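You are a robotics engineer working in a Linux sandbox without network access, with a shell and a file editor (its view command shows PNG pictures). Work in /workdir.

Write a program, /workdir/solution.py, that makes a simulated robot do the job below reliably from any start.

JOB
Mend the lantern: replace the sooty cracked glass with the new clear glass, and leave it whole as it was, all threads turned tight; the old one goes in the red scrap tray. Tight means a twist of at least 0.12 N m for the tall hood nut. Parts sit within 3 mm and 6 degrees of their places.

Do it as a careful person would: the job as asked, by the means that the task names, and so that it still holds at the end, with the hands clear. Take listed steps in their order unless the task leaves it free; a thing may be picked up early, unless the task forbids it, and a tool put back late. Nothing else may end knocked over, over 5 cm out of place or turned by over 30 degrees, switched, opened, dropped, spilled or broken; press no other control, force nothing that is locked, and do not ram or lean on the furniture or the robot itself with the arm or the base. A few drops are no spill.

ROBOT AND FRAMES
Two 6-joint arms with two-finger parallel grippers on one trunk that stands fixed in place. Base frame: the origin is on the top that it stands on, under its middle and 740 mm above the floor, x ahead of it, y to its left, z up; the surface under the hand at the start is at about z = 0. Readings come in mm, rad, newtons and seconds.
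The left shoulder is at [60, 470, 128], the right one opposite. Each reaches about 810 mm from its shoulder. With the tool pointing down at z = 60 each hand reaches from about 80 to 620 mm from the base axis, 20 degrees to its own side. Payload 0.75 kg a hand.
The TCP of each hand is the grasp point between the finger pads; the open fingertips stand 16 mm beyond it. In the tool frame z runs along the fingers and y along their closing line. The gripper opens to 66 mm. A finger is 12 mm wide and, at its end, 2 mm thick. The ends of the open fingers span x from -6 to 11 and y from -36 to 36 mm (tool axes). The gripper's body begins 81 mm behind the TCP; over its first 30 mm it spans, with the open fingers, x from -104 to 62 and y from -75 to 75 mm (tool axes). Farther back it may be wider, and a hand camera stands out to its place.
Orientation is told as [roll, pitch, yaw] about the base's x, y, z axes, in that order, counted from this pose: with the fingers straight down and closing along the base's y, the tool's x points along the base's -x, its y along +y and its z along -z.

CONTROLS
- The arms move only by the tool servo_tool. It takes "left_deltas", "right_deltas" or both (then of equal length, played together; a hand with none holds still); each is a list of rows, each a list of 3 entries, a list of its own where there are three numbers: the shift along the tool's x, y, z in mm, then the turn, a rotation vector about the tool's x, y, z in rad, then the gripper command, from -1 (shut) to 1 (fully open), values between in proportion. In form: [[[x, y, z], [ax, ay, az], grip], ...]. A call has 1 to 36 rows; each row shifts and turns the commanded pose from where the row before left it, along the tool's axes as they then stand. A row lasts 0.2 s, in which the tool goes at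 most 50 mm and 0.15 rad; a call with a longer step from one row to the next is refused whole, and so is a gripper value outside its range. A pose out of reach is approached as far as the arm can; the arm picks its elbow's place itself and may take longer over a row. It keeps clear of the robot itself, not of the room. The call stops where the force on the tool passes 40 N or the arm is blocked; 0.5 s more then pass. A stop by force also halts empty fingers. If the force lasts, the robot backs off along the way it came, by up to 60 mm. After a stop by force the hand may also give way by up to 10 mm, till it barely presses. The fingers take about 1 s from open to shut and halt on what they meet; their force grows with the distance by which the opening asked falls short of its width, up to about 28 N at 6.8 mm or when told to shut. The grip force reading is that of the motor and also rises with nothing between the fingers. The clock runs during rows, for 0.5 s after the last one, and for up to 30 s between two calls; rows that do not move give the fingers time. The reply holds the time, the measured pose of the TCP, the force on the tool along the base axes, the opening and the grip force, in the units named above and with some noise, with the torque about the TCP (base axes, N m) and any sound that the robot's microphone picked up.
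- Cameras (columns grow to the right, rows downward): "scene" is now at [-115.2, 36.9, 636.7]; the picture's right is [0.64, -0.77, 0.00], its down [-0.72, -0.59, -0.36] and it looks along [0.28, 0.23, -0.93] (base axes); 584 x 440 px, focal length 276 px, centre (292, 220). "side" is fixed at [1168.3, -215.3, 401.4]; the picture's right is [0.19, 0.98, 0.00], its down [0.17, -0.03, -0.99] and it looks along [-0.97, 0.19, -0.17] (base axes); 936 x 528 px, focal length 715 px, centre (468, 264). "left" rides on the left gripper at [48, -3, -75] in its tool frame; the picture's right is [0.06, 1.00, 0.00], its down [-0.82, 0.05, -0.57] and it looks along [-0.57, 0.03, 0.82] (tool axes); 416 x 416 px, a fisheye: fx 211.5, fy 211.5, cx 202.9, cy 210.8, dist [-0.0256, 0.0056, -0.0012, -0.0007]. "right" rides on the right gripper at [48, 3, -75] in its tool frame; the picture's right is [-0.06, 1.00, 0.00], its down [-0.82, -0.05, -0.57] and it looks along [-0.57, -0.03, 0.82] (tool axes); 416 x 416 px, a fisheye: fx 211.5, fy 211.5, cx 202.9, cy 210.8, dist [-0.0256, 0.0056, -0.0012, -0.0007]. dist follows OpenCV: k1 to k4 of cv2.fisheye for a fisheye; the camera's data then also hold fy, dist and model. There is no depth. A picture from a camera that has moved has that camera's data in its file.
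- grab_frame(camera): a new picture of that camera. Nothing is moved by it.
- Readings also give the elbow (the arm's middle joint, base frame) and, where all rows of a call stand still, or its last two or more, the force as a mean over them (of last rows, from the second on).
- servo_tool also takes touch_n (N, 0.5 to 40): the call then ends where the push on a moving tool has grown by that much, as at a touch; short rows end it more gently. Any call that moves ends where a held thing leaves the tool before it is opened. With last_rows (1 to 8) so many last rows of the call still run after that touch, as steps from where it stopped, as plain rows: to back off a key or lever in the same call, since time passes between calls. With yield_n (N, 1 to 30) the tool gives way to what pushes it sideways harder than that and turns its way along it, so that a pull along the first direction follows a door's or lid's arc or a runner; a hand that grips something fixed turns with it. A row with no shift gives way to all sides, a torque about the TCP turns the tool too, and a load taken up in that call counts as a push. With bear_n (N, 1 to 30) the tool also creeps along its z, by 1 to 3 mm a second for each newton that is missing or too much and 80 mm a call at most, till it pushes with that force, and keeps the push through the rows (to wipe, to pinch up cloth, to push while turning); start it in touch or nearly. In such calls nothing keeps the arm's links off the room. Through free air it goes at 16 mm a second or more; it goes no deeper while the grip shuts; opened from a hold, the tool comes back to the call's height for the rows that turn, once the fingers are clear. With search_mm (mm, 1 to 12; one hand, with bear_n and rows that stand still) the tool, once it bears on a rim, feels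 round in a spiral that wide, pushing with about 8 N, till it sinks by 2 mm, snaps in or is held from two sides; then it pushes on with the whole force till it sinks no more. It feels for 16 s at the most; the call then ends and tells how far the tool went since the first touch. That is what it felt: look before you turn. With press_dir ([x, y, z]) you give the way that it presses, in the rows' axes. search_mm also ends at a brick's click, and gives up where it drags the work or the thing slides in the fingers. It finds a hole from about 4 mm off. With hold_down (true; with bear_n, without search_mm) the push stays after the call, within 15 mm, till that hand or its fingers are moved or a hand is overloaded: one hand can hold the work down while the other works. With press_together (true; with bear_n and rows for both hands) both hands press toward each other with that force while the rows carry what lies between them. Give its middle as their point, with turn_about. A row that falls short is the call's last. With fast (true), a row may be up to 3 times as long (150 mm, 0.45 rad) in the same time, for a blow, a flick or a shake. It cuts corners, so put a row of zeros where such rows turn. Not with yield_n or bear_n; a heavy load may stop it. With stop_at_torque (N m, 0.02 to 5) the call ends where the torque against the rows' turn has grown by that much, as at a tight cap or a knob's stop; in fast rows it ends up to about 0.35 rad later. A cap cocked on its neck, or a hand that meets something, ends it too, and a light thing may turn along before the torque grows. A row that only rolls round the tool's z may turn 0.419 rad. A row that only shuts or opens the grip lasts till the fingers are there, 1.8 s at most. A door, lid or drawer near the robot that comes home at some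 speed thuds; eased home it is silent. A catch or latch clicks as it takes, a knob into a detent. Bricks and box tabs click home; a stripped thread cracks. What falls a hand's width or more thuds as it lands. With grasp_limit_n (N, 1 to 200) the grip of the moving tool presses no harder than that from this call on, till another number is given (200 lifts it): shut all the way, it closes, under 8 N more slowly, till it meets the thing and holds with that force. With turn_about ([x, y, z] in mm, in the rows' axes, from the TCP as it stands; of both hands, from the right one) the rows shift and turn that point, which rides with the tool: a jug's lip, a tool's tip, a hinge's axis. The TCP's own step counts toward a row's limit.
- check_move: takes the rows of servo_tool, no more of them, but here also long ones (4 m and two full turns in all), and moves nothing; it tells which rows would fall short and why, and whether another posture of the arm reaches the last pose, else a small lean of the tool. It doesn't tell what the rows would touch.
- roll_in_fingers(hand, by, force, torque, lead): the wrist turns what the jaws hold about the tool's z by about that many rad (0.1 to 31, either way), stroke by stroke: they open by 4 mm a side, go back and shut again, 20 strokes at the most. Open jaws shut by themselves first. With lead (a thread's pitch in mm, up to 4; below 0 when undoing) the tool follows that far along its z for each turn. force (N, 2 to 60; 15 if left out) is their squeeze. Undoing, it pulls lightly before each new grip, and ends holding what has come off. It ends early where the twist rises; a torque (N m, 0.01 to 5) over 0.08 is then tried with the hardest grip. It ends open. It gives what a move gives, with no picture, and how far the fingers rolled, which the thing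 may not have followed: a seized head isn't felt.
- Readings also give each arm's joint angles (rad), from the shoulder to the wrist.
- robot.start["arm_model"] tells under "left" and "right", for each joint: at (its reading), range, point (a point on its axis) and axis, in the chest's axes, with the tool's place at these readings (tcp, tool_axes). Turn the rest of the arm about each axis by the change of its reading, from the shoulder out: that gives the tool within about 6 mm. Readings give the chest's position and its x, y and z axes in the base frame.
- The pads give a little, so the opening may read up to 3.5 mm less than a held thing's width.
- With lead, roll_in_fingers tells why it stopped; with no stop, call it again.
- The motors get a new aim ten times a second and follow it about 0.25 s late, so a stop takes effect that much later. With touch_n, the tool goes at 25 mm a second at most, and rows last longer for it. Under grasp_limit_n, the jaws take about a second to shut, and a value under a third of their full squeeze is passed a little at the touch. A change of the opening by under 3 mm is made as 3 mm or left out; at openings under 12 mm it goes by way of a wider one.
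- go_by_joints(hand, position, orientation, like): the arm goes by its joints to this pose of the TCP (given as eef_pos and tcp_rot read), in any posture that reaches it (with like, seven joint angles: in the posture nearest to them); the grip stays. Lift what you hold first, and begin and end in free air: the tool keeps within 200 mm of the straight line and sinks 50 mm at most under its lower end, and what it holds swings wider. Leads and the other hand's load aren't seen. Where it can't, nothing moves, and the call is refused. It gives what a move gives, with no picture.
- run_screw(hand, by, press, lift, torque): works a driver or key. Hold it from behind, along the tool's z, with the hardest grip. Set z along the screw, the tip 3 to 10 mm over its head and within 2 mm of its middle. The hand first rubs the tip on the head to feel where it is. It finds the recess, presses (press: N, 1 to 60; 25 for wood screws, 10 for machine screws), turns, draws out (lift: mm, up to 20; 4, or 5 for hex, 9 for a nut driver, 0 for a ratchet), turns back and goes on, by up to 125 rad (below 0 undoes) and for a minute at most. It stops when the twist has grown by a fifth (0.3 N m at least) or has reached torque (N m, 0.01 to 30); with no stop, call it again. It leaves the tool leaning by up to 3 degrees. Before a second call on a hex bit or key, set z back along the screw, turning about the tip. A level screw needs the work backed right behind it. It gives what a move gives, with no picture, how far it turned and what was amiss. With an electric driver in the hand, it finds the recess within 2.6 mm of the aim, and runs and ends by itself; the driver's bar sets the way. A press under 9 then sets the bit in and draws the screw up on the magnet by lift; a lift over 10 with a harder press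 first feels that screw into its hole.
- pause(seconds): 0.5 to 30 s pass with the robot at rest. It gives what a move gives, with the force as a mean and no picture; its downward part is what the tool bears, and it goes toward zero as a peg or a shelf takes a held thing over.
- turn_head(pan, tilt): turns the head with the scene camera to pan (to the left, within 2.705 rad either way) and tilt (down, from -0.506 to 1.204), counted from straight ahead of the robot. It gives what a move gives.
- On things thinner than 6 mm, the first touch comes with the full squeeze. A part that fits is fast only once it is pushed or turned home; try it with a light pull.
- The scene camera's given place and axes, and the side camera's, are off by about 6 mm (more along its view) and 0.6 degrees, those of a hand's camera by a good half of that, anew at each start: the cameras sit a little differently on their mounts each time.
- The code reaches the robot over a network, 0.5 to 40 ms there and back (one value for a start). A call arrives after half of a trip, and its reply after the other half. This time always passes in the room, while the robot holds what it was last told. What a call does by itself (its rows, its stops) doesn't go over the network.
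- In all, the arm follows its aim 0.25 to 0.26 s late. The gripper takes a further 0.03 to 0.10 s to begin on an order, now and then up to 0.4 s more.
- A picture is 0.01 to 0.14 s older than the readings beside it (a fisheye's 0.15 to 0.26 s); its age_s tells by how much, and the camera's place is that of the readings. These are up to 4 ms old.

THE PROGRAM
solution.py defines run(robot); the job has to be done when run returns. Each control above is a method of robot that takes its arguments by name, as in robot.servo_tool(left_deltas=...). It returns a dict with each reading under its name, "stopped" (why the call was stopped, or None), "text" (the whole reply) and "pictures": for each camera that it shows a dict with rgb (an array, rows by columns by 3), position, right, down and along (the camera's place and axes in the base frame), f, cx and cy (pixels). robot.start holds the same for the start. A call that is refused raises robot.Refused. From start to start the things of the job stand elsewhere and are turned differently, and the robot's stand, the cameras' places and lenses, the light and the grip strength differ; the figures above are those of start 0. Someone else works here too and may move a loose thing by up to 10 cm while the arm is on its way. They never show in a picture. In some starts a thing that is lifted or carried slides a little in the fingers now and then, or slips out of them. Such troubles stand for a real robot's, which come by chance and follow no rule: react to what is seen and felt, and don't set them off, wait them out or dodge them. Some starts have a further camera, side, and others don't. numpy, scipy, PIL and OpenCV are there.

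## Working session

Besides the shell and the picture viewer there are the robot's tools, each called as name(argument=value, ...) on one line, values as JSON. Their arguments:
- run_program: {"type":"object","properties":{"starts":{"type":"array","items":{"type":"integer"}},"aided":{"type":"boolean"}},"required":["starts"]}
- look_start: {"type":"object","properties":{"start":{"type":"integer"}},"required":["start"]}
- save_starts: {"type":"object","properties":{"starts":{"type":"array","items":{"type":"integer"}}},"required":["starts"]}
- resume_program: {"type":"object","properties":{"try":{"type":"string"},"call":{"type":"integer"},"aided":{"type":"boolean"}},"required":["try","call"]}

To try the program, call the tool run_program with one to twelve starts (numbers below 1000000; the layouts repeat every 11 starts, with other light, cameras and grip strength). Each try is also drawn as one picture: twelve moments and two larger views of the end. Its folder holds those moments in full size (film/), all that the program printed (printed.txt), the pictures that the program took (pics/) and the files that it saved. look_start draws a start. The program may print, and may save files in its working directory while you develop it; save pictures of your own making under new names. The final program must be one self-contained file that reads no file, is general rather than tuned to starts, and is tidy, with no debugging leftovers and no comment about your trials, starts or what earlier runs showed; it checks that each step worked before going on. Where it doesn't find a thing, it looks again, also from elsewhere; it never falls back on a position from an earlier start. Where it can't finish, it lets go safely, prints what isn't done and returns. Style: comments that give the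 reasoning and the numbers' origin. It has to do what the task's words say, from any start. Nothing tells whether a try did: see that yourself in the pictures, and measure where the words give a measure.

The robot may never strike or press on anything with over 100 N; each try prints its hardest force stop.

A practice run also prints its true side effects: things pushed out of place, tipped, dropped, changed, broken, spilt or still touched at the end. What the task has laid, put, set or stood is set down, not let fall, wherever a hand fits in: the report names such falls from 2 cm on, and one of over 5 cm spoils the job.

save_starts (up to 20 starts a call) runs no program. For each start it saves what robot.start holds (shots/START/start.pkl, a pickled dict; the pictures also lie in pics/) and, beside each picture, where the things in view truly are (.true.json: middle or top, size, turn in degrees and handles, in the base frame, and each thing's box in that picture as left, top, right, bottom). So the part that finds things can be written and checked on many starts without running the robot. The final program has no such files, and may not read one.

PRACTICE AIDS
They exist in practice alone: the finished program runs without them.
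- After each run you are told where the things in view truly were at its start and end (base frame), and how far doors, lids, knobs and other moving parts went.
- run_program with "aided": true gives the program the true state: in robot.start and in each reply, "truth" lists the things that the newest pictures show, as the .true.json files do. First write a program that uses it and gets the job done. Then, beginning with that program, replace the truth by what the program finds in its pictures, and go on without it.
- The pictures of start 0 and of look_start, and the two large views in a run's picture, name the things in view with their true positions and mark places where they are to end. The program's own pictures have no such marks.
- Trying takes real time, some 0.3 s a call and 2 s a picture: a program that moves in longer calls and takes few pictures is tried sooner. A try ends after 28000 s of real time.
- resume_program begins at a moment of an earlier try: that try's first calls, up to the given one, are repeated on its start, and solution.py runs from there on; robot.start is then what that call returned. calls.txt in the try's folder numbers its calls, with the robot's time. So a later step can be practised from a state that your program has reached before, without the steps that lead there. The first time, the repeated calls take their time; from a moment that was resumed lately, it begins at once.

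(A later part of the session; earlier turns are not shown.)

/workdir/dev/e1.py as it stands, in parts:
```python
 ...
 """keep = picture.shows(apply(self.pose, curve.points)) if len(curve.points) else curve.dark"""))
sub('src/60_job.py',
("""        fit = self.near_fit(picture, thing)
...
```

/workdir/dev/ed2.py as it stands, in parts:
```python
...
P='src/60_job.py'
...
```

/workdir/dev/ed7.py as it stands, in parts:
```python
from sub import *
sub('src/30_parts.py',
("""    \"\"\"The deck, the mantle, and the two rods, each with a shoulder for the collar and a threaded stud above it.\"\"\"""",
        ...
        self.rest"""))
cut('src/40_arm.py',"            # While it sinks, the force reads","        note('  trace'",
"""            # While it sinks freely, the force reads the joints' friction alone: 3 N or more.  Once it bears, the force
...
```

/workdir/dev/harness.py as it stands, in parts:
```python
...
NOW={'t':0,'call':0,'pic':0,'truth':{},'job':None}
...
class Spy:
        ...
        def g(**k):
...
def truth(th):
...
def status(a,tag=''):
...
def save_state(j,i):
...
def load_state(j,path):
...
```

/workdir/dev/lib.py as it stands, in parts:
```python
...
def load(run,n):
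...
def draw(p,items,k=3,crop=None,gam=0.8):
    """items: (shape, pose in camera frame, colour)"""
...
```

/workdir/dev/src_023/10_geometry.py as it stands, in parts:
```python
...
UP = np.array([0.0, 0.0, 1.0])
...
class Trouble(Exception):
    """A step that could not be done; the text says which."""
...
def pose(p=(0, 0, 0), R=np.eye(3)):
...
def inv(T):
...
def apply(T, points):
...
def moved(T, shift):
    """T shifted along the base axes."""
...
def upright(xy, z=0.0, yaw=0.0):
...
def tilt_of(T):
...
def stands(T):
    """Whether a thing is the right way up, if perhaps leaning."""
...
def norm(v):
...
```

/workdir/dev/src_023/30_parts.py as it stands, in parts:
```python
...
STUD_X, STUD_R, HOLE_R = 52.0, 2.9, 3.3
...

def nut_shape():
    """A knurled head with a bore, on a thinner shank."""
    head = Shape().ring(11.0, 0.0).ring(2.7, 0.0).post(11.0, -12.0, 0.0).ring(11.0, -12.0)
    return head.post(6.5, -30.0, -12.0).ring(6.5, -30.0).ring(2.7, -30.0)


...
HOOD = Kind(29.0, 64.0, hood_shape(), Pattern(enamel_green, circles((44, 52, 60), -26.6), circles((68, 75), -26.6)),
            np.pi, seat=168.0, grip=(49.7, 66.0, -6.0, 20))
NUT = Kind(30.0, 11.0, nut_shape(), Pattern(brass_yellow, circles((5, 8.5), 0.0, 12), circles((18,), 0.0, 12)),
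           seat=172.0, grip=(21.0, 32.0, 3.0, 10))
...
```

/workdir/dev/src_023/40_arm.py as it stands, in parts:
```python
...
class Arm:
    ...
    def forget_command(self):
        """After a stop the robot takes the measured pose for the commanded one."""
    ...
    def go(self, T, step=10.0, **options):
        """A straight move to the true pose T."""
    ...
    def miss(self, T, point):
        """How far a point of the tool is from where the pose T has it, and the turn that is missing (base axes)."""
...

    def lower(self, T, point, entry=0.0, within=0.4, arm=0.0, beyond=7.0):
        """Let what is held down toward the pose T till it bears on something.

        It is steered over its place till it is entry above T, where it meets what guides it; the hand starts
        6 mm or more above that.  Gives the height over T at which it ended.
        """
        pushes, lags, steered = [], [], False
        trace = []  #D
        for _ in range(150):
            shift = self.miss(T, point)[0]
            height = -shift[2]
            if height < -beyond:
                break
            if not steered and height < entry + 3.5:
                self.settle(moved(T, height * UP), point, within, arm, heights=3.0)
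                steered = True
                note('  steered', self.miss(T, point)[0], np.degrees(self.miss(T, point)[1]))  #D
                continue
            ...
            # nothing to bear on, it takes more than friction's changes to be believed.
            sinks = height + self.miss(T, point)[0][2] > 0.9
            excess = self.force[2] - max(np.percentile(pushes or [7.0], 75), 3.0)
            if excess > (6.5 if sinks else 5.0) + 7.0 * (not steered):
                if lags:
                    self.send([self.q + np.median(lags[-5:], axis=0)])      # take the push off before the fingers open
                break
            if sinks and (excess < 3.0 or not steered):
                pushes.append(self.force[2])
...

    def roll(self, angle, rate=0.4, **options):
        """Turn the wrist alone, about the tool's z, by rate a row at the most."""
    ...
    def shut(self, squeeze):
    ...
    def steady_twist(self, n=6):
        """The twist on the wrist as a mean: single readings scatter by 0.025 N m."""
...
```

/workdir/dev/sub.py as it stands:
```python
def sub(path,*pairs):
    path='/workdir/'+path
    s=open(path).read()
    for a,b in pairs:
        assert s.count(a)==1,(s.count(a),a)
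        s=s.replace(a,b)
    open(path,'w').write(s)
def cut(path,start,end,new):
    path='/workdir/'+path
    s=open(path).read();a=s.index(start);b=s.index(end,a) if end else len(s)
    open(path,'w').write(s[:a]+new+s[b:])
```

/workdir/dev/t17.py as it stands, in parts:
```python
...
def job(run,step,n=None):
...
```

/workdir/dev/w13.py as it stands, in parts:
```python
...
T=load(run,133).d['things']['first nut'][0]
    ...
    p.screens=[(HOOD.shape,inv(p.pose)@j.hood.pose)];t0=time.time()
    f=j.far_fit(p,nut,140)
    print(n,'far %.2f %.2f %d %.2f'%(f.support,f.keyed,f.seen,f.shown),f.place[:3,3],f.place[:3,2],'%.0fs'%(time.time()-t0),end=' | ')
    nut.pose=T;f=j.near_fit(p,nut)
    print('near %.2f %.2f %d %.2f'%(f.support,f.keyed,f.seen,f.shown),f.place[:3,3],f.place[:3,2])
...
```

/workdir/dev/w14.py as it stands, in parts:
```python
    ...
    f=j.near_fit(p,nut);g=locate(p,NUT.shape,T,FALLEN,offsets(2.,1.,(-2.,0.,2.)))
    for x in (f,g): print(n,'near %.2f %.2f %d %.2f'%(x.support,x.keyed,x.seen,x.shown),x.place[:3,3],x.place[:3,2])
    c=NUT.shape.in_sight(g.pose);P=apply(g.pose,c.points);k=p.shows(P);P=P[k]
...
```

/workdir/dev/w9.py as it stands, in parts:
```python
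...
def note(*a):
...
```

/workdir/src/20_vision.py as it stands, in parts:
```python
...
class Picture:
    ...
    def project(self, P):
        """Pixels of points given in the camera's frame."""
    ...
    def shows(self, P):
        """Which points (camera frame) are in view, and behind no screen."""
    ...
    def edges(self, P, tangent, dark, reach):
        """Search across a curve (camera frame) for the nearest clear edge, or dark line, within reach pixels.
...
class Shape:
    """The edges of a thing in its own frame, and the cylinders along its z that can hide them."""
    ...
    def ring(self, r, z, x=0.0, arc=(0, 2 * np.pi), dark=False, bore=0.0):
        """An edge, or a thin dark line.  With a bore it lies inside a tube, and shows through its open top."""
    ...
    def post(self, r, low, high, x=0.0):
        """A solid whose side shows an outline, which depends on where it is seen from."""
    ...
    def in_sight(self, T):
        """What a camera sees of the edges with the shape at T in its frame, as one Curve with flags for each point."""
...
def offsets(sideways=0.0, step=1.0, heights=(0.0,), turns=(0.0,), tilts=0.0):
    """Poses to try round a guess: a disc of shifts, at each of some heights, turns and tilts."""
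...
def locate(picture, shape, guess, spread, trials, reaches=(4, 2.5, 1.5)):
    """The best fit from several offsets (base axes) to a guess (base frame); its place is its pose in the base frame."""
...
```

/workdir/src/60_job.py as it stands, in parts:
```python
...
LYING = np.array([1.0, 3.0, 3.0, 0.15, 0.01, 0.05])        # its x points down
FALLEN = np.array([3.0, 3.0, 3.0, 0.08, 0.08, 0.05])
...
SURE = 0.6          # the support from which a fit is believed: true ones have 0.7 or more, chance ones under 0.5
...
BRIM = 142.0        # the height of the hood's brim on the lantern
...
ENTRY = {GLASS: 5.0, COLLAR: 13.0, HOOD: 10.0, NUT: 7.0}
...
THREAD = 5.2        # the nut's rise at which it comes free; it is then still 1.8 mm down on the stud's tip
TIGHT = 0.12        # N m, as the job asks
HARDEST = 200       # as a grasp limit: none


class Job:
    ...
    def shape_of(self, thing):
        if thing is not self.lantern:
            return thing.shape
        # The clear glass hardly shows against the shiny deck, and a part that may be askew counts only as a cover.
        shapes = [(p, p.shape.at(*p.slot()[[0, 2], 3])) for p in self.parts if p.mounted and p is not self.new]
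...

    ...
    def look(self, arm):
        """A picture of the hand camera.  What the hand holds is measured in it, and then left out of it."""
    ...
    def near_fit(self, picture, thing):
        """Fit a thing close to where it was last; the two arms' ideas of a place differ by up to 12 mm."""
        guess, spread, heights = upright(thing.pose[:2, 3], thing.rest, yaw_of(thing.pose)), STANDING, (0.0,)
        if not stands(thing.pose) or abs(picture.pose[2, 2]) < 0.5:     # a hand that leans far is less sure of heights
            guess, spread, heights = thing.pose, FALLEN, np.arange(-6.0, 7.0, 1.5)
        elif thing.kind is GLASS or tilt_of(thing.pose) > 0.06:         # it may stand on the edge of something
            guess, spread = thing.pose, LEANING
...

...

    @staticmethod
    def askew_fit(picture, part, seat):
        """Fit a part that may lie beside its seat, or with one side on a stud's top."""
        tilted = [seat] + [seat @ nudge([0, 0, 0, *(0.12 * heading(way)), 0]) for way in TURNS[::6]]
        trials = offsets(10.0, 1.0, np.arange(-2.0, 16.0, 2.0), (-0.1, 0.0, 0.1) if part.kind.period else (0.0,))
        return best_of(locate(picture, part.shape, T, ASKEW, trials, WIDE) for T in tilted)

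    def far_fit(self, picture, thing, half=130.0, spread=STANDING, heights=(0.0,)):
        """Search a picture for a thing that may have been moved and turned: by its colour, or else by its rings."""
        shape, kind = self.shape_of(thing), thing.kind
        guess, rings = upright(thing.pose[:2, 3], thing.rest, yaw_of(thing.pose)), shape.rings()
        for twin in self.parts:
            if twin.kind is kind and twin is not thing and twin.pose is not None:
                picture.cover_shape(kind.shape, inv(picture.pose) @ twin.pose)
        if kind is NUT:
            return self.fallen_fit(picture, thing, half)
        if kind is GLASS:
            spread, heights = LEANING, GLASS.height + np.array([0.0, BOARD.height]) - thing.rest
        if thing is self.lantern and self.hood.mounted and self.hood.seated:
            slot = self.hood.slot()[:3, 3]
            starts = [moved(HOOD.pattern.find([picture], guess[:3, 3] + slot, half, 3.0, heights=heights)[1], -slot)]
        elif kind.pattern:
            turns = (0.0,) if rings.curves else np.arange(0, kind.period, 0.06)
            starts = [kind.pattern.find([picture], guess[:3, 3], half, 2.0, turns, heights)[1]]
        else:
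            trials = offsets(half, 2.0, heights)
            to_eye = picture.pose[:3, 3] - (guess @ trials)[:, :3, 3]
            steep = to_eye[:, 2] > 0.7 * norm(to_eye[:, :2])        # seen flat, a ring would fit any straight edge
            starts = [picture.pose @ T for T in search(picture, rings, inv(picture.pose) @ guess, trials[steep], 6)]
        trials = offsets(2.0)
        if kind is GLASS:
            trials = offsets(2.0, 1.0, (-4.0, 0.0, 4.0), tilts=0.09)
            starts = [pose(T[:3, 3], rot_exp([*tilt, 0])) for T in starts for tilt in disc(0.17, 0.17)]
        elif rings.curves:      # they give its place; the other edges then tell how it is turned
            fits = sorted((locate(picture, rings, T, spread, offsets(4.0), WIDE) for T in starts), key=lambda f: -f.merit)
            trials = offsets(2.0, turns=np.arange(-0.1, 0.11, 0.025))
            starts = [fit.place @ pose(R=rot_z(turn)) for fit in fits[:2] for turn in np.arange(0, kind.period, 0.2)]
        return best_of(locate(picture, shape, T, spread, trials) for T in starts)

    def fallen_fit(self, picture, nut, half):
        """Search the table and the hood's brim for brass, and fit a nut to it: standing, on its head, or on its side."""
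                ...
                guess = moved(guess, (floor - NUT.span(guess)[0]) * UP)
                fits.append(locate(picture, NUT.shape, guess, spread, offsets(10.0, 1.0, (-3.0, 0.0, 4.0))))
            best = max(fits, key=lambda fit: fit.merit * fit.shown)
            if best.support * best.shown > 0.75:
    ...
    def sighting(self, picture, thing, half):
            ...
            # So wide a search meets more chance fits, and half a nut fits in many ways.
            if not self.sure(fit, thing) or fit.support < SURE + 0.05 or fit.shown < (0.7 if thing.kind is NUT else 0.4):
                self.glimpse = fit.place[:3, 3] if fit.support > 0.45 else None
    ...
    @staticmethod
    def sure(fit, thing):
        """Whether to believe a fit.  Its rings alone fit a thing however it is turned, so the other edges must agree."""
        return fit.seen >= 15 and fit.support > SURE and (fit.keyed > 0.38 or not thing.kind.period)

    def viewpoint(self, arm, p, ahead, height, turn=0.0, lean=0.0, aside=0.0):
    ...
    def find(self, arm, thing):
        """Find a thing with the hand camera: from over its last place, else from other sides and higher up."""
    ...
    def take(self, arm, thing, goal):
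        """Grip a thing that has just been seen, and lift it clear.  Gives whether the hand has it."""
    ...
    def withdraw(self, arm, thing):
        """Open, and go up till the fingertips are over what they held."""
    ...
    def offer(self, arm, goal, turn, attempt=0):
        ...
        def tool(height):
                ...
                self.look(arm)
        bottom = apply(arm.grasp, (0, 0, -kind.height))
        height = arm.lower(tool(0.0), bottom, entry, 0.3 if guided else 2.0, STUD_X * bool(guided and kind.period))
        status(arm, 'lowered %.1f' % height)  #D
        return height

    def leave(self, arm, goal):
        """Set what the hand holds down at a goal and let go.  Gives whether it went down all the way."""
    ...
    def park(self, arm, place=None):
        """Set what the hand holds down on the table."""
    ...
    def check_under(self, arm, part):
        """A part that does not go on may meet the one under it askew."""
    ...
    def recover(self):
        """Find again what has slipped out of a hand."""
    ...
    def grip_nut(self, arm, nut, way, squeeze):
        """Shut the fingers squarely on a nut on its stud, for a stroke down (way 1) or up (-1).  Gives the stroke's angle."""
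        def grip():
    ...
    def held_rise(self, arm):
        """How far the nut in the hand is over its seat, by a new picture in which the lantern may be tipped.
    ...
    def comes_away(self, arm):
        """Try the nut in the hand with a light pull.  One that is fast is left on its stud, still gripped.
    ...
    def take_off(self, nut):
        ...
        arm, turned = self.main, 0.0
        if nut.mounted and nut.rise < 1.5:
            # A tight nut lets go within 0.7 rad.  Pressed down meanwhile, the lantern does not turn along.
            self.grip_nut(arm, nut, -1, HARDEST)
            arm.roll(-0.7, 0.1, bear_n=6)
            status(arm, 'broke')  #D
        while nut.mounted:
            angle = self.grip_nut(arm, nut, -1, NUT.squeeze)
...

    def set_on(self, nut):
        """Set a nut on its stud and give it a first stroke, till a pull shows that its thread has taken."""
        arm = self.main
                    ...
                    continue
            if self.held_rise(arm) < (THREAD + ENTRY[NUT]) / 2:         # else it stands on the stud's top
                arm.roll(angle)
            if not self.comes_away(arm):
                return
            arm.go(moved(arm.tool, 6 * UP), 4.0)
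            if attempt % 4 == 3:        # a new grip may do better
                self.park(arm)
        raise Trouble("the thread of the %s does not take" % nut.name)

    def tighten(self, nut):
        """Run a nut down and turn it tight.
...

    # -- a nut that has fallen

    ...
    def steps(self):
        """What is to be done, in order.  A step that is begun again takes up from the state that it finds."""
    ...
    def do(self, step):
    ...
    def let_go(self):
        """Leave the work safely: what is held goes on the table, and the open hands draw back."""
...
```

```bash
cd /workdir/dev && cat > e2.py <<'E'
from sub import *
# lowering
sub('src/40_arm.py',
("""    def lower(self, T, point, entry=0.0, within=0.4, arm=0.0, beyond=7.0):
        \"\"\"Let what is held down toward the pose T till it bears on something.
""","""    def lower(self, T, point, entry=0.0, within=0.4, arm=0.0, beyond=7.0, bearing_n=5.0):
        \"\"\"Let what is held down toward the pose T till it bears on something with bearing_n, or is beyond T.
"""),
("""            if height < -beyond:
                break
            if not steered""","""            if not steered"""),
("""            if excess > (6.5 if sinks else 5.0) + 7.0 * (not steered):
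                if lags:
""","""            if excess > bearing_n + 1.5 * sinks + 7.0 * (not steered) or sunk < -beyond:
                if lags:
"""),
("""            sinks = height + self.miss(T, point)[0][2] > 0.9
""","""            sunk = -self.miss(T, point)[0][2]
            sinks = height - sunk > 0.9
"""),
("""            if sinks and (excess < 3.0 or not steered):""","""            if sinks and (excess < 0.6 * bearing_n or not steered):"""))
sub('src/30_parts.py',
("""def nut_shape():
    \"\"\"A knurled head with a bore, on a thinner shank.\"\"\"
    head = Shape().ring(11.0, 0.0).ring(2.7, 0.0).post(11.0, -12.0, 0.0).ring(11.0, -12.0)
    return head.post(6.5, -30.0, -12.0).ring(6.5, -30.0).ring(2.7, -30.0)
""","""def nut_shape(lying=False):
    \"\"\"A knurled head on a thinner shank.  Its bore does not show from above when it lies on its side.\"\"\"
    shape = Shape().ring(11.0, 0.0).post(11.0, -12.0, 0.0).ring(11.0, -12.0).post(6.5, -30.0, -12.0).ring(6.5, -30.0)
    return shape if lying else shape.ring(2.7, 0.0).ring(2.7, -30.0)
"""))
sub('src/60_job.py',
("""        if thing is not self.lantern:
            return thing.shape
""","""        if thing is not self.lantern:
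            return nut_shape(lying=True) if thing.kind is NUT and tilt_of(thing.pose) > 0.8 else thing.shape
"""),
("""        if not stands(thing.pose) or abs(picture.pose[2, 2]) < 0.5:     # a hand that leans far is less sure of heights
            guess, spread, heights = thing.pose, FALLEN, np.arange(-6.0, 7.0, 1.5)
""","""        if not stands(thing.pose) and thing.pose[2, 3] > BRIM:          # where the arm was calibrated, heights are good
            guess, spread = thing.pose, FALLEN * [0.3, 0.3, 0.3, 1, 1, 1]
        elif not stands(thing.pose) or abs(picture.pose[2, 2]) < 0.5:   # a hand that leans far is less sure of them
            guess, spread, heights = thing.pose, FALLEN, np.arange(-6.0, 7.0, 1.5)
"""),
("""                fits.append(locate(picture, NUT.shape, guess, spread, offsets(10.0, 1.0, (-3.0, 0.0, 4.0))))
""","""                trials = offsets(10.0, 1.0, (0.0,) if floor else (-3.0, 0.0, 4.0))
                fits.append(locate(picture, nut_shape(spread is LYING), guess, spread, trials))
"""),
("""        bottom = apply(arm.grasp, (0, 0, -kind.height))
        height = arm.lower(tool(0.0), bottom, entry, 0.3 if guided else 2.0, STUD_X * bool(guided and kind.period))
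""","""        bottom = apply(arm.grasp, (0, 0, -kind.height))
        if guided and kind is NUT:      # it stops on its thread's start, and from 4 N on it slides up in the fingers
            height = arm.lower(tool(THREAD), bottom, entry - THREAD, 0.3, beyond=2.0, bearing_n=2.5)
        else:
            height = arm.lower(tool(0.0), bottom, entry, 0.3 if guided else 2.0, STUD_X * bool(guided and kind.period))
"""),
("""        if nut.mounted and nut.rise < 1.5:
            # A tight nut lets go within 0.7 rad.  Pressed down meanwhile, the lantern does not turn along.
            self.grip_nut(arm, nut, -1, HARDEST)
            arm.roll(-0.7, 0.1, bear_n=6)
            status(arm, 'broke')  #D
""","""        for _ in range(3 if nut.mounted and nut.rise < 1.5 else 0):
            # A tight nut lets go within 0.7 rad.  Pressed down meanwhile, the lantern does not turn along.
            self.grip_nut(arm, nut, -1, HARDEST)
            arm.roll(-0.7, 0.1, bear_n=6)
            status(arm, 'broke')  #D
            if arm.steady_twist(3) > -0.09:     # the light grip's limit
                break
"""),
("""            if self.held_rise(arm) < (THREAD + ENTRY[NUT]) / 2:         # else it stands on the stud's top
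                arm.roll(angle)
            if not self.comes_away(arm):
                return
            arm.go(moved(arm.tool, 6 * UP), 4.0)
            if attempt % 4 == 3:        # a new grip may do better
                self.park(arm)
""","""            if self.hood_is_askew(arm):
                arm.go(moved(arm.tool, 14 * UP), 4.0)
                self.park(arm)
                self.check_under(arm, nut)
                continue
            if self.held_rise(arm) < (THREAD + ENTRY[NUT]) / 2:         # else it stands on the stud's top
                arm.roll(angle)
            if not self.comes_away(arm):
                return
            arm.go(moved(arm.tool, 6 * UP), 4.0)
            if attempt % 4 == 3 or tilt_of(arm.grasp) > 0.12 or arm.width < NUT.width - 3:      # a new grip may do better
                self.park(arm)
"""),
("""    def set_on(self, nut):
""","""    def hood_is_askew(self, arm):
        \"\"\"Whether a hood that no nut holds yet has one side up on a stud.  It then leans by 0.1 rad.\"\"\"
        if any(nut.mounted for nut in self.nuts):
            return False
        fit = self.askew_fit(self.look(arm), self.hood, self.hood.pose)
        note('  hood', fit.support, np.degrees(tilt_of(fit.place)))  #D
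        return fit.support > 0.7 and tilt_of(fit.place) > 0.06

    def set_on(self, nut):
"""))
cut('src/60_job.py',"    def tighten(self, nut):","    # -- a nut that has fallen",'''    @staticmethod
    def wrench(arm, angle, friction, seated):
        """Turn the gripped nut on in small steps, with the hardest grip.  Gives the greatest twist that it has borne.

        On its seat the twist rises by 0.3 N m a radian, till the lantern turns along on the table or the fingers
        slip; that spares the thread.  Slipping fingers roll off the nut within 0.3 rad, so the stroke ends as soon
        as the twist has had time to rise, or falls off.
        """
        arm.shut(HARDEST)
        arm.go(moved(arm.tool, -4.0 * UP), 2.0)         # some 8 N down, so that the lantern holds on to the table
        twists, borne = [0.0], 0.0
        while angle > 0.3 and borne < MARGINS[0] * TIGHT and sum(t > 0.75 * TIGHT for t in twists) < 9:
            step = 0.06 if seated or max(twists[-2:]) > 0.05 else 0.25
            angle -= step
            if arm.roll(step):
                break
            twists.append((arm.steady_twist(3) if arm.twisting > friction + 0.04 else arm.twisting) - friction)
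            borne = max(borne, np.mean(twists[-2:]))
            note('twist %.3f' % twists[-1], 'friction %.3f' % friction, step)  #D
            if borne > 0.75 * TIGHT and twists[-1] < 0.55 * borne:
                break
        return borne

    def tighten(self, nut):
        """Run a nut down and turn it tight.  A twist that it has borne is proof of that, since it would give way else."""
        arm, idle, borne = self.main, [], []
        for _ in range(30):
            angle = self.grip_nut(arm, nut, 1, NUT.squeeze)
            if nut.rise > 1.6 and not borne:            # a stroke's 0.7 mm, and twice the error of the measured rise
                if not arm.roll(angle, stop_at_torque=0.1):
                    idle.append(arm.steady_twist(3))
                    continue
            friction = np.clip(np.median(idle or [0.03]), 0.0, 0.05)       # the wrist's own, as a free nut shows it
            twist = self.wrench(arm, angle, friction, bool(borne))
            if twist > 0.75 * TIGHT or borne:
                borne.append(twist)
                self.withdraw(arm, nut)
                if max(borne) > MARGINS[len(borne) - 1] * TIGHT:
                    self.find(arm, nut)
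                    note('TIGHT', nut.name, nut.rise, np.array(borne) * 1000, truth(nut), truth(self.lantern))  #D
                    if nut.rise > 2.5:
                        raise Trouble("the %s has stuck above its seat" % nut.name)
                    return
                if len(borne) == len(MARGINS):
                    break
        raise Trouble("the %s does not get tight" % nut.name)

''')
sub('src/60_job.py',
("""TIGHT = 0.12        # N m, as the job asks
""","""TIGHT = 0.12        # N m, as the job asks
# How much more than that is asked of a nut's first try, and of its further ones: a weak gripper cannot give the most.
MARGINS = (1.45, 1.3, 1.2, 1.1, 1.05, 1.0)
"""))
E
python3 e2.py; sed -i 's/^    f=j.far_fit(p,nut,140)/    nut.pose=T;g=j.near_fit(p,nut);nut.pose=upright([256,8],30);f=j.far_fit(p,nut,140)/; s/    nut.pose=T;f=j.near_fit(p,nut)$/    f=g/' w13.py; python3 w13.py 112 113 114 130 131 132 133 134 135 | head -9
```

```text
112 far 0.40 0.58 73 0.88 [219.54   5.74 156.47] [-0.95  0.2   0.23] 11s | near 0.62 0.42 37 0.45 [240.31 -15.95 155.07] [ 0.72 -0.65  0.21]
113 far 0.53 0.56 76 0.92 [242.84 -10.46 152.55] [ 0.64 -0.76  0.01] 9s | near 0.74 0.42 57 0.68 [239.38 -16.84 153.88] [ 0.68 -0.7   0.2 ]
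114 far 0.58 0.92 50 0.59 [236.17 -16.78 152.48] [ 0.81 -0.59 -0.01] 10s | near 0.76 0.42 45 0.54 [238.58 -17.68 155.6 ] [ 0.69 -0.7   0.19]
130 far 0.47 0.65 75 0.90 [240.25 -16.22 155.94] [ 0.76 -0.61  0.23] 12s | near 0.55 0.38 75 0.90 [239.42 -16.54 155.2 ] [ 0.65 -0.74  0.19]
131 far 0.35 0.50 83 1.00 [249.56 -20.24 152.69] [ 0.51 -0.86  0.  ] 10s | near 0.73 0.33 45 0.56 [238.54 -17.62 155.1 ] [ 0.68 -0.71  0.21]
132 far 0.75 0.76 55 0.82 [239.63 -16.41 155.22] [ 0.67 -0.71  0.24] 15s | near 0.73 0.76 55 0.82 [239.65 -16.39 155.47] [ 0.67 -0.7   0.25]
133 far 0.62 0.50 68 0.82 [240.04 -16.49 155.28] [ 0.73 -0.64  0.22] 13s | near 0.61 0.25 66 0.79 [239.12 -17.63 155.48] [ 0.69 -0.69  0.21]
134 far 0.68 0.79 37 0.49 [239.58 -16.11 155.63] [ 0.66 -0.72  0.23] 13s | near 0.59 0.64 39 0.50 [239.58 -16.12 155.34] [ 0.66 -0.72  0.22]
135 far 0.36 0.75 53 0.65 [ 197.78 -102.11  155.45] [ 0.76 -0.61  0.24] 10s | near 0.00 0.00 0 0.00 [236.63 -29.41 155.22] [ 0.67 -0.71  0.24]
```

```bash
cd /workdir/dev && cat > w16.py <<'E'
from t17 import *
import sys,time
from multiprocessing import Pool
run='023_60'
T=load(run,133).d['things']['first nut'][0]
def tinted(p,w):
    q=copy.copy(p);t=p.tints
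    raw=np.log(p.rgb+8);q.rgb=(np.dstack([raw[...,0]-raw[...,1],raw[...,2]-raw[...,1],raw[...,1]])*w).astype(np.float32);vars(q).pop('slopes',None);return q
def one(a):
    n,w=a
    j=job(run,10,n);p=load(run,n);nut=j.nuts[0];nut.mounted=False
    p.screens=[(HOOD.shape,inv(p.pose)@j.hood.pose)]
    if w: p=tinted(p,w)
    nut.pose=T;g=j.near_fit(p,nut);nut.pose=upright([256,8],30);nut.doubt=30;nut.rest=30;f=j.far_fit(p,nut,140)
    return '%d '%n+' | '.join('%.2f %.2f %d %.2f off %.1f ang %.0f'%(x.support,x.keyed,x.seen,x.shown,norm(apply(x.place,(0,0,-15))-apply(T,(0,0,-15))),np.degrees(np.arccos(x.place[:3,2]@T[:3,2]-1e-9))) for x in (f,g))
for w in ([80,80,0],[80,80,20]):
    print(w);print('\n'.join(Pool(2).map(one,[(n,w) for n in (112,113,114,130,131,132,133,134)])))
E
python3 w16.py
```

```text
[80, 80, 0]
112 0.13 0.00 55 0.68 off 27.0 ang 76 | 0.56 0.75 43 0.52 off 2.2 ang 2
113 0.20 0.17 55 0.62 off 28.8 ang 76 | 0.58 0.67 59 0.71 off 1.0 ang 6
114 0.11 0.08 55 0.65 off 27.3 ang 76 | 0.47 0.67 53 0.64 off 1.5 ang 2
130 0.31 0.25 55 0.75 off 47.8 ang 76 | 0.50 0.80 74 0.91 off 1.3 ang 3
131 0.45 0.08 22 0.25 off 36.5 ang 157 | 0.47 0.67 55 0.67 off 1.6 ang 5
132 0.57 0.17 23 0.27 off 22.6 ang 91 | 0.57 0.65 56 0.82 off 0.8 ang 2
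133 0.17 0.17 53 0.72 off 38.8 ang 76 | 0.61 0.80 69 0.82 off 1.3 ang 5
134 0.82 0.00 11 0.13 off 22.1 ang 66 | 0.59 0.86 37 0.49 off 0.7 ang 2
[80, 80, 20]
112 0.45 0.08 22 0.25 off 41.7 ang 59 | 0.62 0.75 42 0.51 off 2.1 ang 2
113 0.20 0.17 55 0.62 off 28.8 ang 76 | 0.59 0.67 58 0.70 off 1.0 ang 6
114 0.11 0.08 56 0.66 off 27.6 ang 76 | 0.44 0.75 52 0.63 off 1.4 ang 5
130 0.33 0.33 55 0.75 off 47.8 ang 76 | 0.50 0.80 74 0.91 off 1.3 ang 3
131 0.50 0.08 22 0.25 off 44.7 ang 68 | 0.51 0.67 55 0.67 off 1.5 ang 5
132 0.71 0.08 21 0.24 off 22.6 ang 99 | 0.57 0.59 56 0.82 off 0.7 ang 2
133 0.15 0.17 53 0.72 off 38.8 ang 76 | 0.64 0.80 69 0.82 off 1.8 ang 5
134 0.75 0.00 8 0.09 off 22.5 ang 50 | 0.54 0.71 37 0.49 off 0.8 ang 2<string>:247: RuntimeWarning: invalid value encountered in log
<string>:247: RuntimeWarning: invalid value encountered in log
<string>:247: RuntimeWarning: invalid value encountered in log
<string>:247: RuntimeWarning: invalid value encountered in log
```

```bash
cd /workdir/dev && cat > e3.py <<'E'
from sub import *
sub('src/60_job.py',
("""            if not self.sure(fit, thing) or fit.support < SURE + 0.05 or fit.shown""","""            if not self.sure(fit, thing, SURE + 0.05) or fit.shown"""),
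("""    def sure(fit, thing):
        \"\"\"Whether to believe a fit.  Its rings alone fit a thing however it is turned, so the other edges must agree.\"\"\"
        return fit.seen >= 15 and fit.support > SURE and (fit.keyed > 0.38 or not thing.kind.period)
""","""    def sure(fit, thing, needed=SURE):
        \"\"\"Whether to believe a fit.  Its rings fit a thing however it is turned, so the other edges must agree.\"\"\"
        if thing.kind is NUT and fit.place[2, 3] > BRIM:        # in the dome's shade its edges are faint
            needed -= 0.1
        return fit.seen >= 15 and fit.support > needed and (fit.keyed > 0.38 or not thing.kind.period)
"""))
E
python3 e3.py; sed -n '745,752p' ../runs/023_start60/calls.txt | cut -c1-160; cat > r4.py <<'E'
def run(robot):
    j=NOW['job']=Job(Spy(robot));load_state(j,'/workdir/runs/023_start60/state10.pkl')
    d=pickle.load(open('/workdir/runs/023_start60/pic111.pkl','rb'))
    for t in j.room.things: t.pose,t.mounted,t.rise,t.rest=d['things'][t.name]
    for a in j.arms: a.take(robot.start);a.forget_command()
    a=j.main;a.grip=-1;a.load=j.nuts[0];a.grasp=d['grasp'];a.turn=0;a.lean_out=0
    try:
        j.recover()
        for i,(name,step) in enumerate(j.steps()):
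            if i<10: continue
            save_state(j,i);note('STEP',i,name);j.do(step)
        save_state(j,i+1);note('STEP',i+1,'END')
    except Exception as e:
        note(traceback.format_exc());print('failed',repr(e));j.let_go()
E
./build.sh dev/r4.py
```

```text
745 997.6 s servo_tool
746 998.6 s pause
747 998.7 s grab_frame
748 1003.4 s servo_tool
749 1005.1 s servo_tool
750 1006.2 s servo_tool
751 1012.2 s servo_tool
752 1013.2 s pause
```

resume_program(try="023_start60", call=748, aided=true)

```text
start 60: the program ran to its end; ended at 1771 s after 575 calls; force stops 0; side effects: none; picture: runs/026_start60/film.png
truly, at the start (base frame, mm): lantern tank middle [206.0, -32.0, 75.0], turned 33.0 degrees; new clear glass middle [89.0, 200.0, 43.0], turned 124.0 degrees; green hood middle [205.0, -30.0, 154.0], turned 33.0 degrees; tall hood nut middle [162.0, -59.0, 157.0], turned 33.0 degrees; tall hood nut middle [249.0, -2.0, 157.0], turned 33.0 degrees; sooty cracked glass middle [205.0, -30.0, 101.0], turned 33.0 degrees; scrap top [66.0, -264.0, 4.0], turned 63.0 degrees; red scrap tray middle [66.0, -264.0, 13.0], turned 63.0 degrees
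truly, at the end (base frame, mm): lantern tank middle [206.0, -37.0, 75.0], turned 33.0 degrees; new clear glass middle [207.0, -36.0, 101.0], turned 55.0 degrees; green hood middle [205.0, -37.0, 153.0], turned 32.0 degrees; tall hood nut middle [162.0, -64.0, 157.0], turned 83.0 degrees; tall hood nut middle [249.0, -8.0, 157.0], turned 113.0 degrees; sooty cracked glass middle [67.0, -265.0, 39.0], turned 78.0 degrees; scrap top [66.0, -264.0, 4.0], turned 63.0 degrees; red scrap tray middle [66.0, -264.0, 13.0], turned 63.0 degrees
```

```bash
cd /workdir && grep -vE '^\S+ \S+ \S+ (near|far) lantern|own first|own second|twist -?0.0[0-4]| from ' runs/026_start60/log.txt | cut -c1-210 | head -130
```

```text
[603 0s p0] SLIP first nut [256.9   8.7 163.4]
[641 1075s p12] near first nut 0.00 0.00 0 [-13.    0.3  -0.   -0.    0.    0. ] [239.9 -10.6  30. ]
[641 1075s p12] far first nut 0.60 0.50 70 0.84 [240.7 -16.4 158.1] [ 0.8 -0.6  0.2] T(421,-191,30 y-83 t0) T(229,-7,168 y-153 t78)
[641 1075s p12] found first nut [240.7 -16.4 158.1] T(421,-191,30 y-83 t0) T(229,-7,168 y-153 t78)
[641 1075s p12] STEP 10 put on the first nut
[644 1098s p13] near first nut 0.78 0.58 67 [-0.1 -0.6 -0.2  0.8  1.1 -0.1] [240.2 -16.9 158. ]
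[645 1099s p13] rescue first nut [240.2 -16.9 158. ] [ 0.8 -0.6  0.2] 10.32 1.57 0.00 0.00 T(421,-191,30 y-83 t0) T(229,-7,168 y-153 t78)
[648 1102s p14] near first nut 0.63 0.58 68 [ 0.2 -0.6 -1.6  0.2  5.1  0. ] [238.6 -16.4 157.5]
[656 1109s p14]   steered [ 1.8 -0.1 -1.8] [ 0.  -0.6  0.2]
[660 1112s p14]   trace 1.0 0.8 -12.0 -4 | 2.0 -0.6 -10.2 -3 | -2.1 -1.0 -8.0 3 | -2.0 -0.1 -6.2 2 | 1.1 0.2 -2.0 2 | 1.7 0.4 -1.4 -2 | 0.7 -1.5 -0.2 3 | 0.3 -1.8 1.1 3
[661 1114s p14] shut p [228.3  -3.  162.8] tilt [-0.4  0.5] roll 0.23 F [1.2 3.6 0.8] tw -0.029 w 30.00 9.70
[664 1117s p15]   held first nut 0.59 41 [ 1.2 -0.4 -0.9  2.4  1.7 -0. ] 30.00
[667 1124s p16]   held first nut 0.76 45 [ 8.3  3.8 -0.7 -0.3  0.6 -6.9] 30.00
[671 1128s p16]   steered [ 1.2  1.1 -0.7] [ 0.3 -0.2 -0.3]
[676 1131s p16]   trace -0.0 0.6 -7.3 1 | -0.7 0.1 -5.4 1 | 1.4 1.6 -0.8 1 | -0.2 -0.1 0.4 3 | 2.3 2.2 3.6 2 | 2.4 2.7 4.6 6 | 2.0 2.1 5.4 10
[676 1131s p16] laid -5.4 p [ 264.6 -203.4   21.3] tilt [-0.6 -0.4] roll -0.22 F [-0.6 -0.5  6.2] tw 0.008 w 30.00 9.50
[681 1137s p17] near first nut 0.72 0.64 85 [-5.8 -4.   0.5 -1.3  2.  -0. ] [ 276.1 -215.    12.8]
[681 1137s p17] far first nut 0.62 0.55 72 1.00 [ 275.9 -214.8   12.3] [ 0.9 -0.5  0. ] T(421,-191,30 y-83 t0) T(263,-207,25 y-120 t90)
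[684 1153s p18] near first nut 0.61 0.45 85 [-6.  -8.9  0.5 -1.6  1.1 -0. ] [ 273.5 -219.1   13.5]
[684 1153s p18] far first nut 0.77 0.43 81 0.95 [ 275.4 -214.6   10.7] [ 0.9 -0.5 -0. ] T(421,-191,30 y-83 t0) T(263,-207,25 y-120 t90)
[685 1167s p18] rescue first nut [ 275.4 -214.6   10.7] [ 0.9 -0.5 -0. ] 0.31 0.00 -0.65 0.92 T(421,-191,30 y-83 t0) T(263,-207,25 y-120 t90)
[688 1173s p19] near first nut 0.67 0.80 83 [  1.9  -0.   -0.3   0.7   0.6 -10.6] [ 275.1 -214.5    8.9]
[696 1180s p19]   steered [-0.3  0.5 -2. ] [ 0.1  0.2 -0.4]
[699 1182s p19]   trace 1.9 0.9 -6.2 1 | -0.3 0.1 -4.7 3 | -1.1 -1.2 -4.1 3 | -0.3 0.5 -2.0 1 | -0.2 0.3 -0.4 6 | -0.4 0.3 -0.4 10
[700 1184s p19] shut p [ 277.2 -215.6   14.9] tilt [-29.9  17.8] roll 0.65 F [1.9 0.6 2.7] tw 0.068 w 20.00 9.50
[703 1187s p20]   held first nut 0.66 62 [-0.2  0.2 -0.2 -0.5 -0.1 -0. ] 20.00
[706 1196s p21]   held first nut 0.77 62 [-0.1 -0.3  0.   0.3 -0.4  0. ] 20.00
[716 1203s p21]   steered [ 1.3  0.7 -3.4] [-0.1 -0.2 -0.2]
[723 1209s p21]   trace 0.2 0.3 -19.7 1 | -0.5 -0.0 -18.3 1 | 0.2 0.2 -15.4 2 | 0.4 0.2 -14.4 2 | -1.0 -0.7 -13.0 3 | 0.1 -1.2 -11.6 2 | 0.6 0.2 -8.3 1 | -1.0 0.5 -7.4 0 | 0.3 -0.0 -4.5 2 | 1.3 0.7 -3.4 1 | -0.
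[723 1209s p21] laid -4.1 p [ 283.5 -224.    28.4] tilt [-23.2  40.1] roll -2.57 F [-5.5 -1.4  1.3] tw -0.013 w 20.00 8.50
[728 1217s p22] near first nut 0.85 0.83 75 [-2.4 -0.2  2.4 -0.3  0.7  0. ] [ 281.8 -221.2   28.4]
[728 1217s p22] far first nut 0.87 0.83 75 1.00 [ 281.  -222.1   32.4] [-0. -0.  1.] T(421,-191,30 y-83 t0) T(281,-222,30 y-38 t0)
[728 1217s p22] grip first nut 0.11 0.00 0.00
[732 1226s p23] near first nut 0.83 0.58 81 [ 1.5  0.2 -2.9 -0.1  0.4  4. ] [ 281.8 -220.9   29.5]
[739 1233s p23] shut p [ 282.9 -221.8   31.7] tilt [-0.1 -0. ] roll -0.15 F [ 3.6  4.4 -0.3] tw 0.041 w 21.50 8.70
[742 1237s p24]   held first nut 0.91 53 [ 1.  -1.4 -0.2  0.3  0.1 -0. ] 21.50
[745 1244s p25]   held first nut 0.81 53 [-0.1 -0.1  0.2  0.7  0.5  0. ] 21.50
[748 1252s p26]   held first nut 0.85 53 [ 0.4  0.  -0.6 -0.   0.2  0. ] 21.50
[751 1260s p27]   held first nut 0.91 53 [-0.4 -0.1  0.7  0.2  0.3  0. ] 21.50
[760 1267s p27]   steered [ 0.   0.2 -4.7] [ 0.2 -0.4  0.1]
[770 1275s p27]   trace 1.3 2.8 -20.8 -6 | -0.1 0.3 -19.1 -6 | -1.3 -1.3 -16.1 2 | -1.0 -1.4 -16.1 4 | 1.4 0.1 -10.6 3 | 0.6 -0.2 -5.1 4 | -0.6 1.4 -4.7 -3 | -1.4 -0.5 -7.9 -5 | 1.1 -0.9 -5.6 1 | 0.7 -0.7 -5.4 
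[770 1275s p27] lowered -1.6 p [250.7  -3.6 178.9] tilt [-1.  -0.8] roll -2.82 F [-3.1 -8.7 -4.4] tw -0.007 w 21.50 9.10
[772 1276s p28]   held first nut 0.74 54 [-0.6 -0.   1.2  0.1  1.3  0. ] 21.50
[772 1276s p28]   hood 0.86 0.95
[774 1279s p29]   held first nut 0.78 54 [-0.1 -0.   0.1  0.9  0.1  0.2] 21.50
[774 1279s p29] held rise 5.23 0.66 168 149.88 0.39 T(421,-191,30 y-83 t0) T(250,-4,177 y136 t0)
[777 1284s p30]   held first nut 0.70 54 [ 0.   0.2 -0.6 -0.  -0.6 -0. ] 21.50
[777 1284s p30] held rise 4.93 0.84 135 149.24 0.24 T(421,-191,30 y-83 t0) T(251,-4,176 y-169 t0)
[782 1290s p31]   held first nut 0.76 55 [ 0.2 -0.2 -8.9  0.5  0.  -0. ] 21.50
[782 1290s p31] held rise 4.23 0.82 137 149.17 0.07 T(421,-191,30 y-83 t0) T(250,-4,176 y-168 t0)
[783 1292s p31] STEP 11 tighten the first nut
[790 1301s p32] gripped first nut miss 0.21 rise 5.21 w 20.50 T(421,-191,30 y-83 t0) T(251,-3,176 y-167 t0) T(209,-34,149 y34 t0)
[817 1340s p36] gripped first nut miss 0.22 rise 3.81 w 20.50 T(421,-191,30 y-83 t0) T(251,-3,175 y-110 t0) T(209,-34,149 y34 t0)
[827 1354s p37] gripped first nut miss 0.46 rise 3.58 w 20.50 T(421,-191,30 y-83 t0) T(251,-3,175 y-63 t0) T(209,-34,149 y34 t0)
[837 1369s p38] gripped first nut miss 0.46 rise 2.86 w 21.00 T(421,-191,30 y-83 t0) T(251,-4,174 y-15 t0) T(209,-34,149 y34 t0)
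[847 1384s p39] gripped first nut miss 0.26 rise 2.60 w 20.20 T(421,-191,30 y-83 t0) T(252,-4,173 y25 t0) T(209,-34,149 y34 t0)
[857 1398s p40] gripped first nut miss 0.73 rise 1.30 w 20.80 T(421,-191,30 y-83 t0) T(252,-5,173 y72 t0) T(210,-35,149 y33 t0)
[887 1423s p40] twist 0.051 friction 0.023 0.25
[890 1426s p40] twist 0.054 friction 0.023 0.06
[893 1428s p40] twist 0.074 friction 0.023 0.06
[902 1439s p41] gripped first nut miss 0.80 rise 0.93 w 21.50 T(421,-191,30 y-83 t0) T(253,-6,172 y131 t0) T(210,-35,149 y33 t0)
[907 1444s p41] twist 0.111 friction 0.023 0.25
[910 1447s p41] twist 0.080 friction 0.023 0.06
[953 1515s p49] gripped first nut miss 0.32 rise 0.94 w 21.00 T(421,-191,30 y-83 t0) T(253,-7,172 y118 t0) T(210,-36,149 y32 t0)
[958 1520s p49] twist 0.164 friction 0.023 0.06
[961 1523s p49] twist 0.196 friction 0.023 0.06
[966 1532s p50] TIGHT first nut 1.48 [ 95.1 179.7] T(421,-191,30 y-83 t0) T(254,-7,172 y112 t0) T(210,-36,149 y32 t0)
[966 1532s p50] STEP 12 put on the second nut
[969 1537s p51] near second nut 0.74 0.75 78 [ 0.5  0.2 -1.4 -0.3  0.3 -0.3] [ 421.6 -190.1   27.3]
[969 1537s p51] grip second nut 0.18 0.00 0.00
[973 1540s p52] near second nut 0.85 0.42 81 [ 0.6  0.1  1.1 -0.2  0.4 -0. ] [ 421.9 -189.6   28.4]
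[977 1545s p52] shut p [ 421.5 -190.2   29.8] tilt [ 0.  -0.2] roll -0.08 F [ 4.8  4.3 -0.5] tw -0.040 w 20.00 8.70
[980 1548s p53]   held second nut 0.90 51 [ 0.3 -0.3  0.2  0.   0.5  0. ] 20.00
[984 1564s p54]   held second nut 0.76 51 [ 0.1  0.  -0.1 -0.2 -0.1  0. ] 20.00
[993 1574s p54]   steered [ 0.6 -0.   1.6] [ 0.3 -0.1  0.2]
[995 1575s p54]   trace 0.8 0.1 1.3 0 | 0.4 0.0 1.6 8
[995 1575s p54] lowered -1.4 p [164.9 -62.7 177.6] tilt [ 0.6 -0.4] roll -2.79 F [ 3.3 13.4  1.7] tw 0.013 w 20.00 9.10
[997 1576s p55]   held second nut 0.64 53 [ 0.7  0.1 -0.9 -0.2  0.8  0. ] 20.00
[997 1576s p55] held rise 3.84 0.95 99 148.61 1.71 T(165,-63,177 y118 t1) T(253,-7,172 y112 t0)
[1000 1582s p56]   held second nut 0.67 51 [-1.3  0.1  0.9 -0.4  0.7 -0. ] 20.00
[1000 1582s p56] held rise 4.93 0.77 174 148.23 1.21 T(165,-65,176 y170 t0) T(252,-8,172 y113 t0)
[1003 1586s p57]   held second nut 0.54 50 [-0.3 -0.  -4.7 -0.3  0.7  0. ] 20.00
[1003 1586s p57] held rise 4.91 0.80 183 148.83 0.89 T(164,-66,176 y169 t0) T(251,-8,172 y114 t0)
[1004 1588s p57] STEP 13 tighten the second nut
[1011 1597s p58] gripped second nut miss 0.40 rise 3.04 w 20.50 T(163,-64,176 y169 t0) T(251,-8,172 y113 t0) T(208,-37,149 y33 t0)
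[1022 1612s p59] gripped second nut miss 0.35 rise 2.28 w 21.00 T(163,-65,175 y-144 t0) T(250,-8,172 y113 t0) T(208,-38,149 y34 t0)
[1033 1627s p60] gripped second nut miss 0.58 rise 1.64 w 21.00 T(163,-66,175 y-97 t0) T(249,-8,172 y113 t0) T(207,-38,149 y34 t0)
[1045 1643s p61] gripped second nut miss 0.54 rise 0.90 w 21.20 T(163,-67,174 y-47 t0) T(249,-8,172 y114 t0) T(207,-39,149 y34 t0)
[1079 1673s p62] gripped second nut miss 0.19 rise 0.25 w 21.50 T(162,-66,173 y9 t0) T(249,-8,172 y114 t0) T(207,-38,149 y34 t0)
[1102 1691s p62] twist -0.055 friction 0.034 0.25
[1112 1702s p63] gripped second nut miss 0.12 rise -0.34 w 20.00 T(162,-66,173 y71 t0) T(249,-8,172 y114 t0) T(206,-38,149 y34 t0)
[1146 1732s p64] gripped second nut miss 0.65 rise -0.77 w 21.20 T(162,-65,172 y132 t0) T(249,-8,172 y113 t0) T(206,-38,149 y33 t0)
[1154 1740s p64] twist 0.100 friction 0.034 0.25
[1157 1743s p64] twist 0.065 friction 0.034 0.06
[1160 1745s p64] twist 0.115 friction 0.034 0.06
[1163 1748s p64] twist 0.142 friction 0.034 0.06
[1166 1751s p64] twist 0.159 friction 0.034 0.06
[1169 1754s p64] twist 0.176 friction 0.034 0.06
[1172 1756s p64] twist 0.206 friction 0.034 0.06
[1177 1765s p65] TIGHT second nut 0.75 [190.9] T(162,-64,172 y83 t0) T(249,-8,172 y113 t0) T(206,-37,149 y33 t0)
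[1177 1765s p65] STEP 14 take the hands away
[1178 1770s p65] STEP 15 END
```

```bash
cd /workdir && awk '/^\[910/,/^\[958/' runs/026_start60/log.txt | cut -c1-200; awk '/^\[790/,/^\[817/' runs/026_start60/log.txt | cut -c1-200
```

```text
[910 1447s p41] twist 0.080 friction 0.023 0.06
[911 1447s p41] twist 0.017 friction 0.023 0.06
[916 1456s p42] near lantern 0.93 0.77 166 [-0.4  0.3 -0.3 -0.3 -0.6 -2.4] [209.3 -34.8 149.3]
[916 1456s p42]   own first nut 0.84 19 [-1.  -0.5  1.8 -0.   0.   0. ]
[920 1464s p43] near lantern 0.61 0.60 253 [ 0.1  0.  -0.2 -0.2  0.6  0.4] [209.4 -34.7 149.1]
[920 1464s p43]   own first nut 0.70 80 [ 0.2  0.1  2.1  0.1 -0.4  0. ]
[923 1467s p43]   from [  0.2   0.3 -23.2] [-2.9 -5.4 -4.3]
[924 1468s p43]   from [-0.9 -1.1 -5.4] [ 6.  14.3  4.5]
[929 1472s p44] near lantern 0.59 0.54 248 [ 0.3 -1.2  0.5  0.4  0.   1.4] [210.3 -35.6 149.6]
[929 1472s p44] far lantern 0.86 0.17 125 0.38 [209.  -35.3 150. ] [-0.  0.  1.] T(210,-36,149 y32 t0)
[933 1482s p45] near lantern 0.94 0.73 153 [ 0.1  0.   0.2  0.1 -0.2 -0.5] [209.5 -34.6 149.3]
[933 1482s p45]   own first nut 0.71 7 [0.2 0.  6.  0.  0.  0. ]
[937 1490s p46] near lantern 0.57 0.45 253 [ 0.8 -1.2  0.2  0.5  0.9  2.2] [210.8 -35.2 149.5]
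[937 1490s p46] far lantern 0.86 0.08 133 0.41 [209.4 -35.4 149.9] [0. 0. 1.] T(210,-36,149 y32 t0)
[940 1498s p47] near lantern 0.89 0.59 166 [-0.1 -0.1  0.   0.1 -0.   0. ] [209.5 -34.8 149.3]
[940 1498s p47]   own first nut 0.94 17 [-0.5 -0.2  0.8 -0.  -0.   0. ]
[944 1506s p48] near lantern 0.66 0.57 260 [-0.2 -0.8  0.3  0.3  0.1  1.4] [209.7 -35.6 149.7]
[944 1506s p48]   own first nut 0.72 83 [ 0.3  0.   1.2 -0.2 -0.2 -0. ]
[946 1508s p48]   from [  0.7   1.  -24.4] [ 0.  -1.7 -1.1]
[947 1510s p48]   from [ 1.1 -1.1 -5.4] [ 4.6 12.2  3.8]
[951 1513s p49] near lantern 0.63 0.60 251 [ 0.4  0.   0.1 -0.3  0.1  0. ] [210.  -35.4 149.7]
[951 1513s p49]   own first nut 0.77 84 [-0.1  0.   0.9 -0.1 -0.2 -0. ]
[953 1515s p49] gripped first nut miss 0.32 rise 0.94 w 21.00 T(421,-191,30 y-83 t0) T(253,-7,172 y118 t0) T(210,-36,149 y32 t0)
[958 1520s p49] twist 0.164 friction 0.023 0.06
[790 1301s p32] gripped first nut miss 0.21 rise 5.21 w 20.50 T(421,-191,30 y-83 t0) T(251,-3,176 y-167 t0) T(209,-34,149 y34 t0)
[797 1312s p33] near lantern 0.58 0.57 255 [ 0.3 -0.1 -0.1  0.   0.2 -0.1] [208.3 -33.3 149.2]
[797 1312s p33] far lantern 0.59 0.57 256 0.77 [208.3 -33.3 149.2] [0. 0. 1.] T(209,-34,149 y34 t0)
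[801 1321s p34] near lantern 0.88 0.64 172 [ 0.4  0.3  0.1 -0.2 -0.3 -1.2] [208.  -32.9 149.3]
[801 1321s p34]   own first nut 0.74 27 [ 0.1  0.2  3.   0.  -0.   0. ]
[805 1329s p35] near lantern 0.67 0.59 256 [-0.2 -0.7  0.5 -0.  -0.   1.1] [208.2 -33.6 149.8]
[805 1329s p35]   own first nut 0.72 80 [ 0.2  0.   3.5  0.  -0.3  0. ]
[806 1330s p35]   from [  0.6  -0.1 -20.3] [ 6.3 15.9  4.3]
[807 1332s p35]   from [-1.5 -1.  -4.7] [ 4.9 13.1  4.5]
[813 1336s p36] near lantern 0.73 0.68 253 [0.  0.1 0.1 0.2 0.2 0.2] [208.2 -33.6 149.9]
[813 1336s p36]   own first nut 0.86 84 [ 0.2 -0.   3.8 -0.1 -0.3 -0. ]
[817 1340s p36] gripped first nut miss 0.22 rise 3.81 w 20.50 T(421,-191,30 y-83 t0) T(251,-3,175 y-110 t0) T(209,-34,149 y34 t0)
```

```bash
cd /workdir/dev && cat > w17.py <<'E'
from t17 import *
import sys,time
ims=[]
for a in sys.argv[1:]:
    run,step,n=a.split(':');n=int(n)
    j=job(run,int(step),n);p=load(run,n)
    for t in j.parts: t.seated=True;t.doubt=0
    sh=j.shape_of(j.lantern);g=j.near_fit(p,j.lantern)
    print(n,'near %.2f %.2f %d %.2f'%(g.support,g.keyed,g.seen,g.shown),g.place[:3,3])
    c=sh.in_sight(g.pose);P=apply(g.pose,c.points);k=p.shows(P);P=P[k]
    uv,nn,st=p.edges(P,c.tangents[k]@g.pose[:3,:3].T,c.dark[k],1.5);miss=((p.project(P)-uv)*nn).sum(1);met=(st>0)&(abs(miss)<.6)
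    ims.append(draw(p,[(P[met],np.eye(4),(0,0,255)),(P[~met&(st>0)],np.eye(4),(255,0,0)),(np.vstack([P[st==0],P[:1]]),np.eye(4),(255,255,255))],k=3,crop=300,gam=0.7))
while len(ims)%2: ims.append(0*ims[0])
Image.fromarray(np.vstack([np.hstack(ims[i:i+2]) for i in range(0,len(ims),2)])).save('m.png')
E
python3 w17.py 026_60:11:44 026_60:11:46
```

```text
44 near 0.59 0.54 248 0.76 [210.34 -35.57 149.6 ]
46 near 0.57 0.45 253 0.79 [210.8  -35.17 149.53]
```

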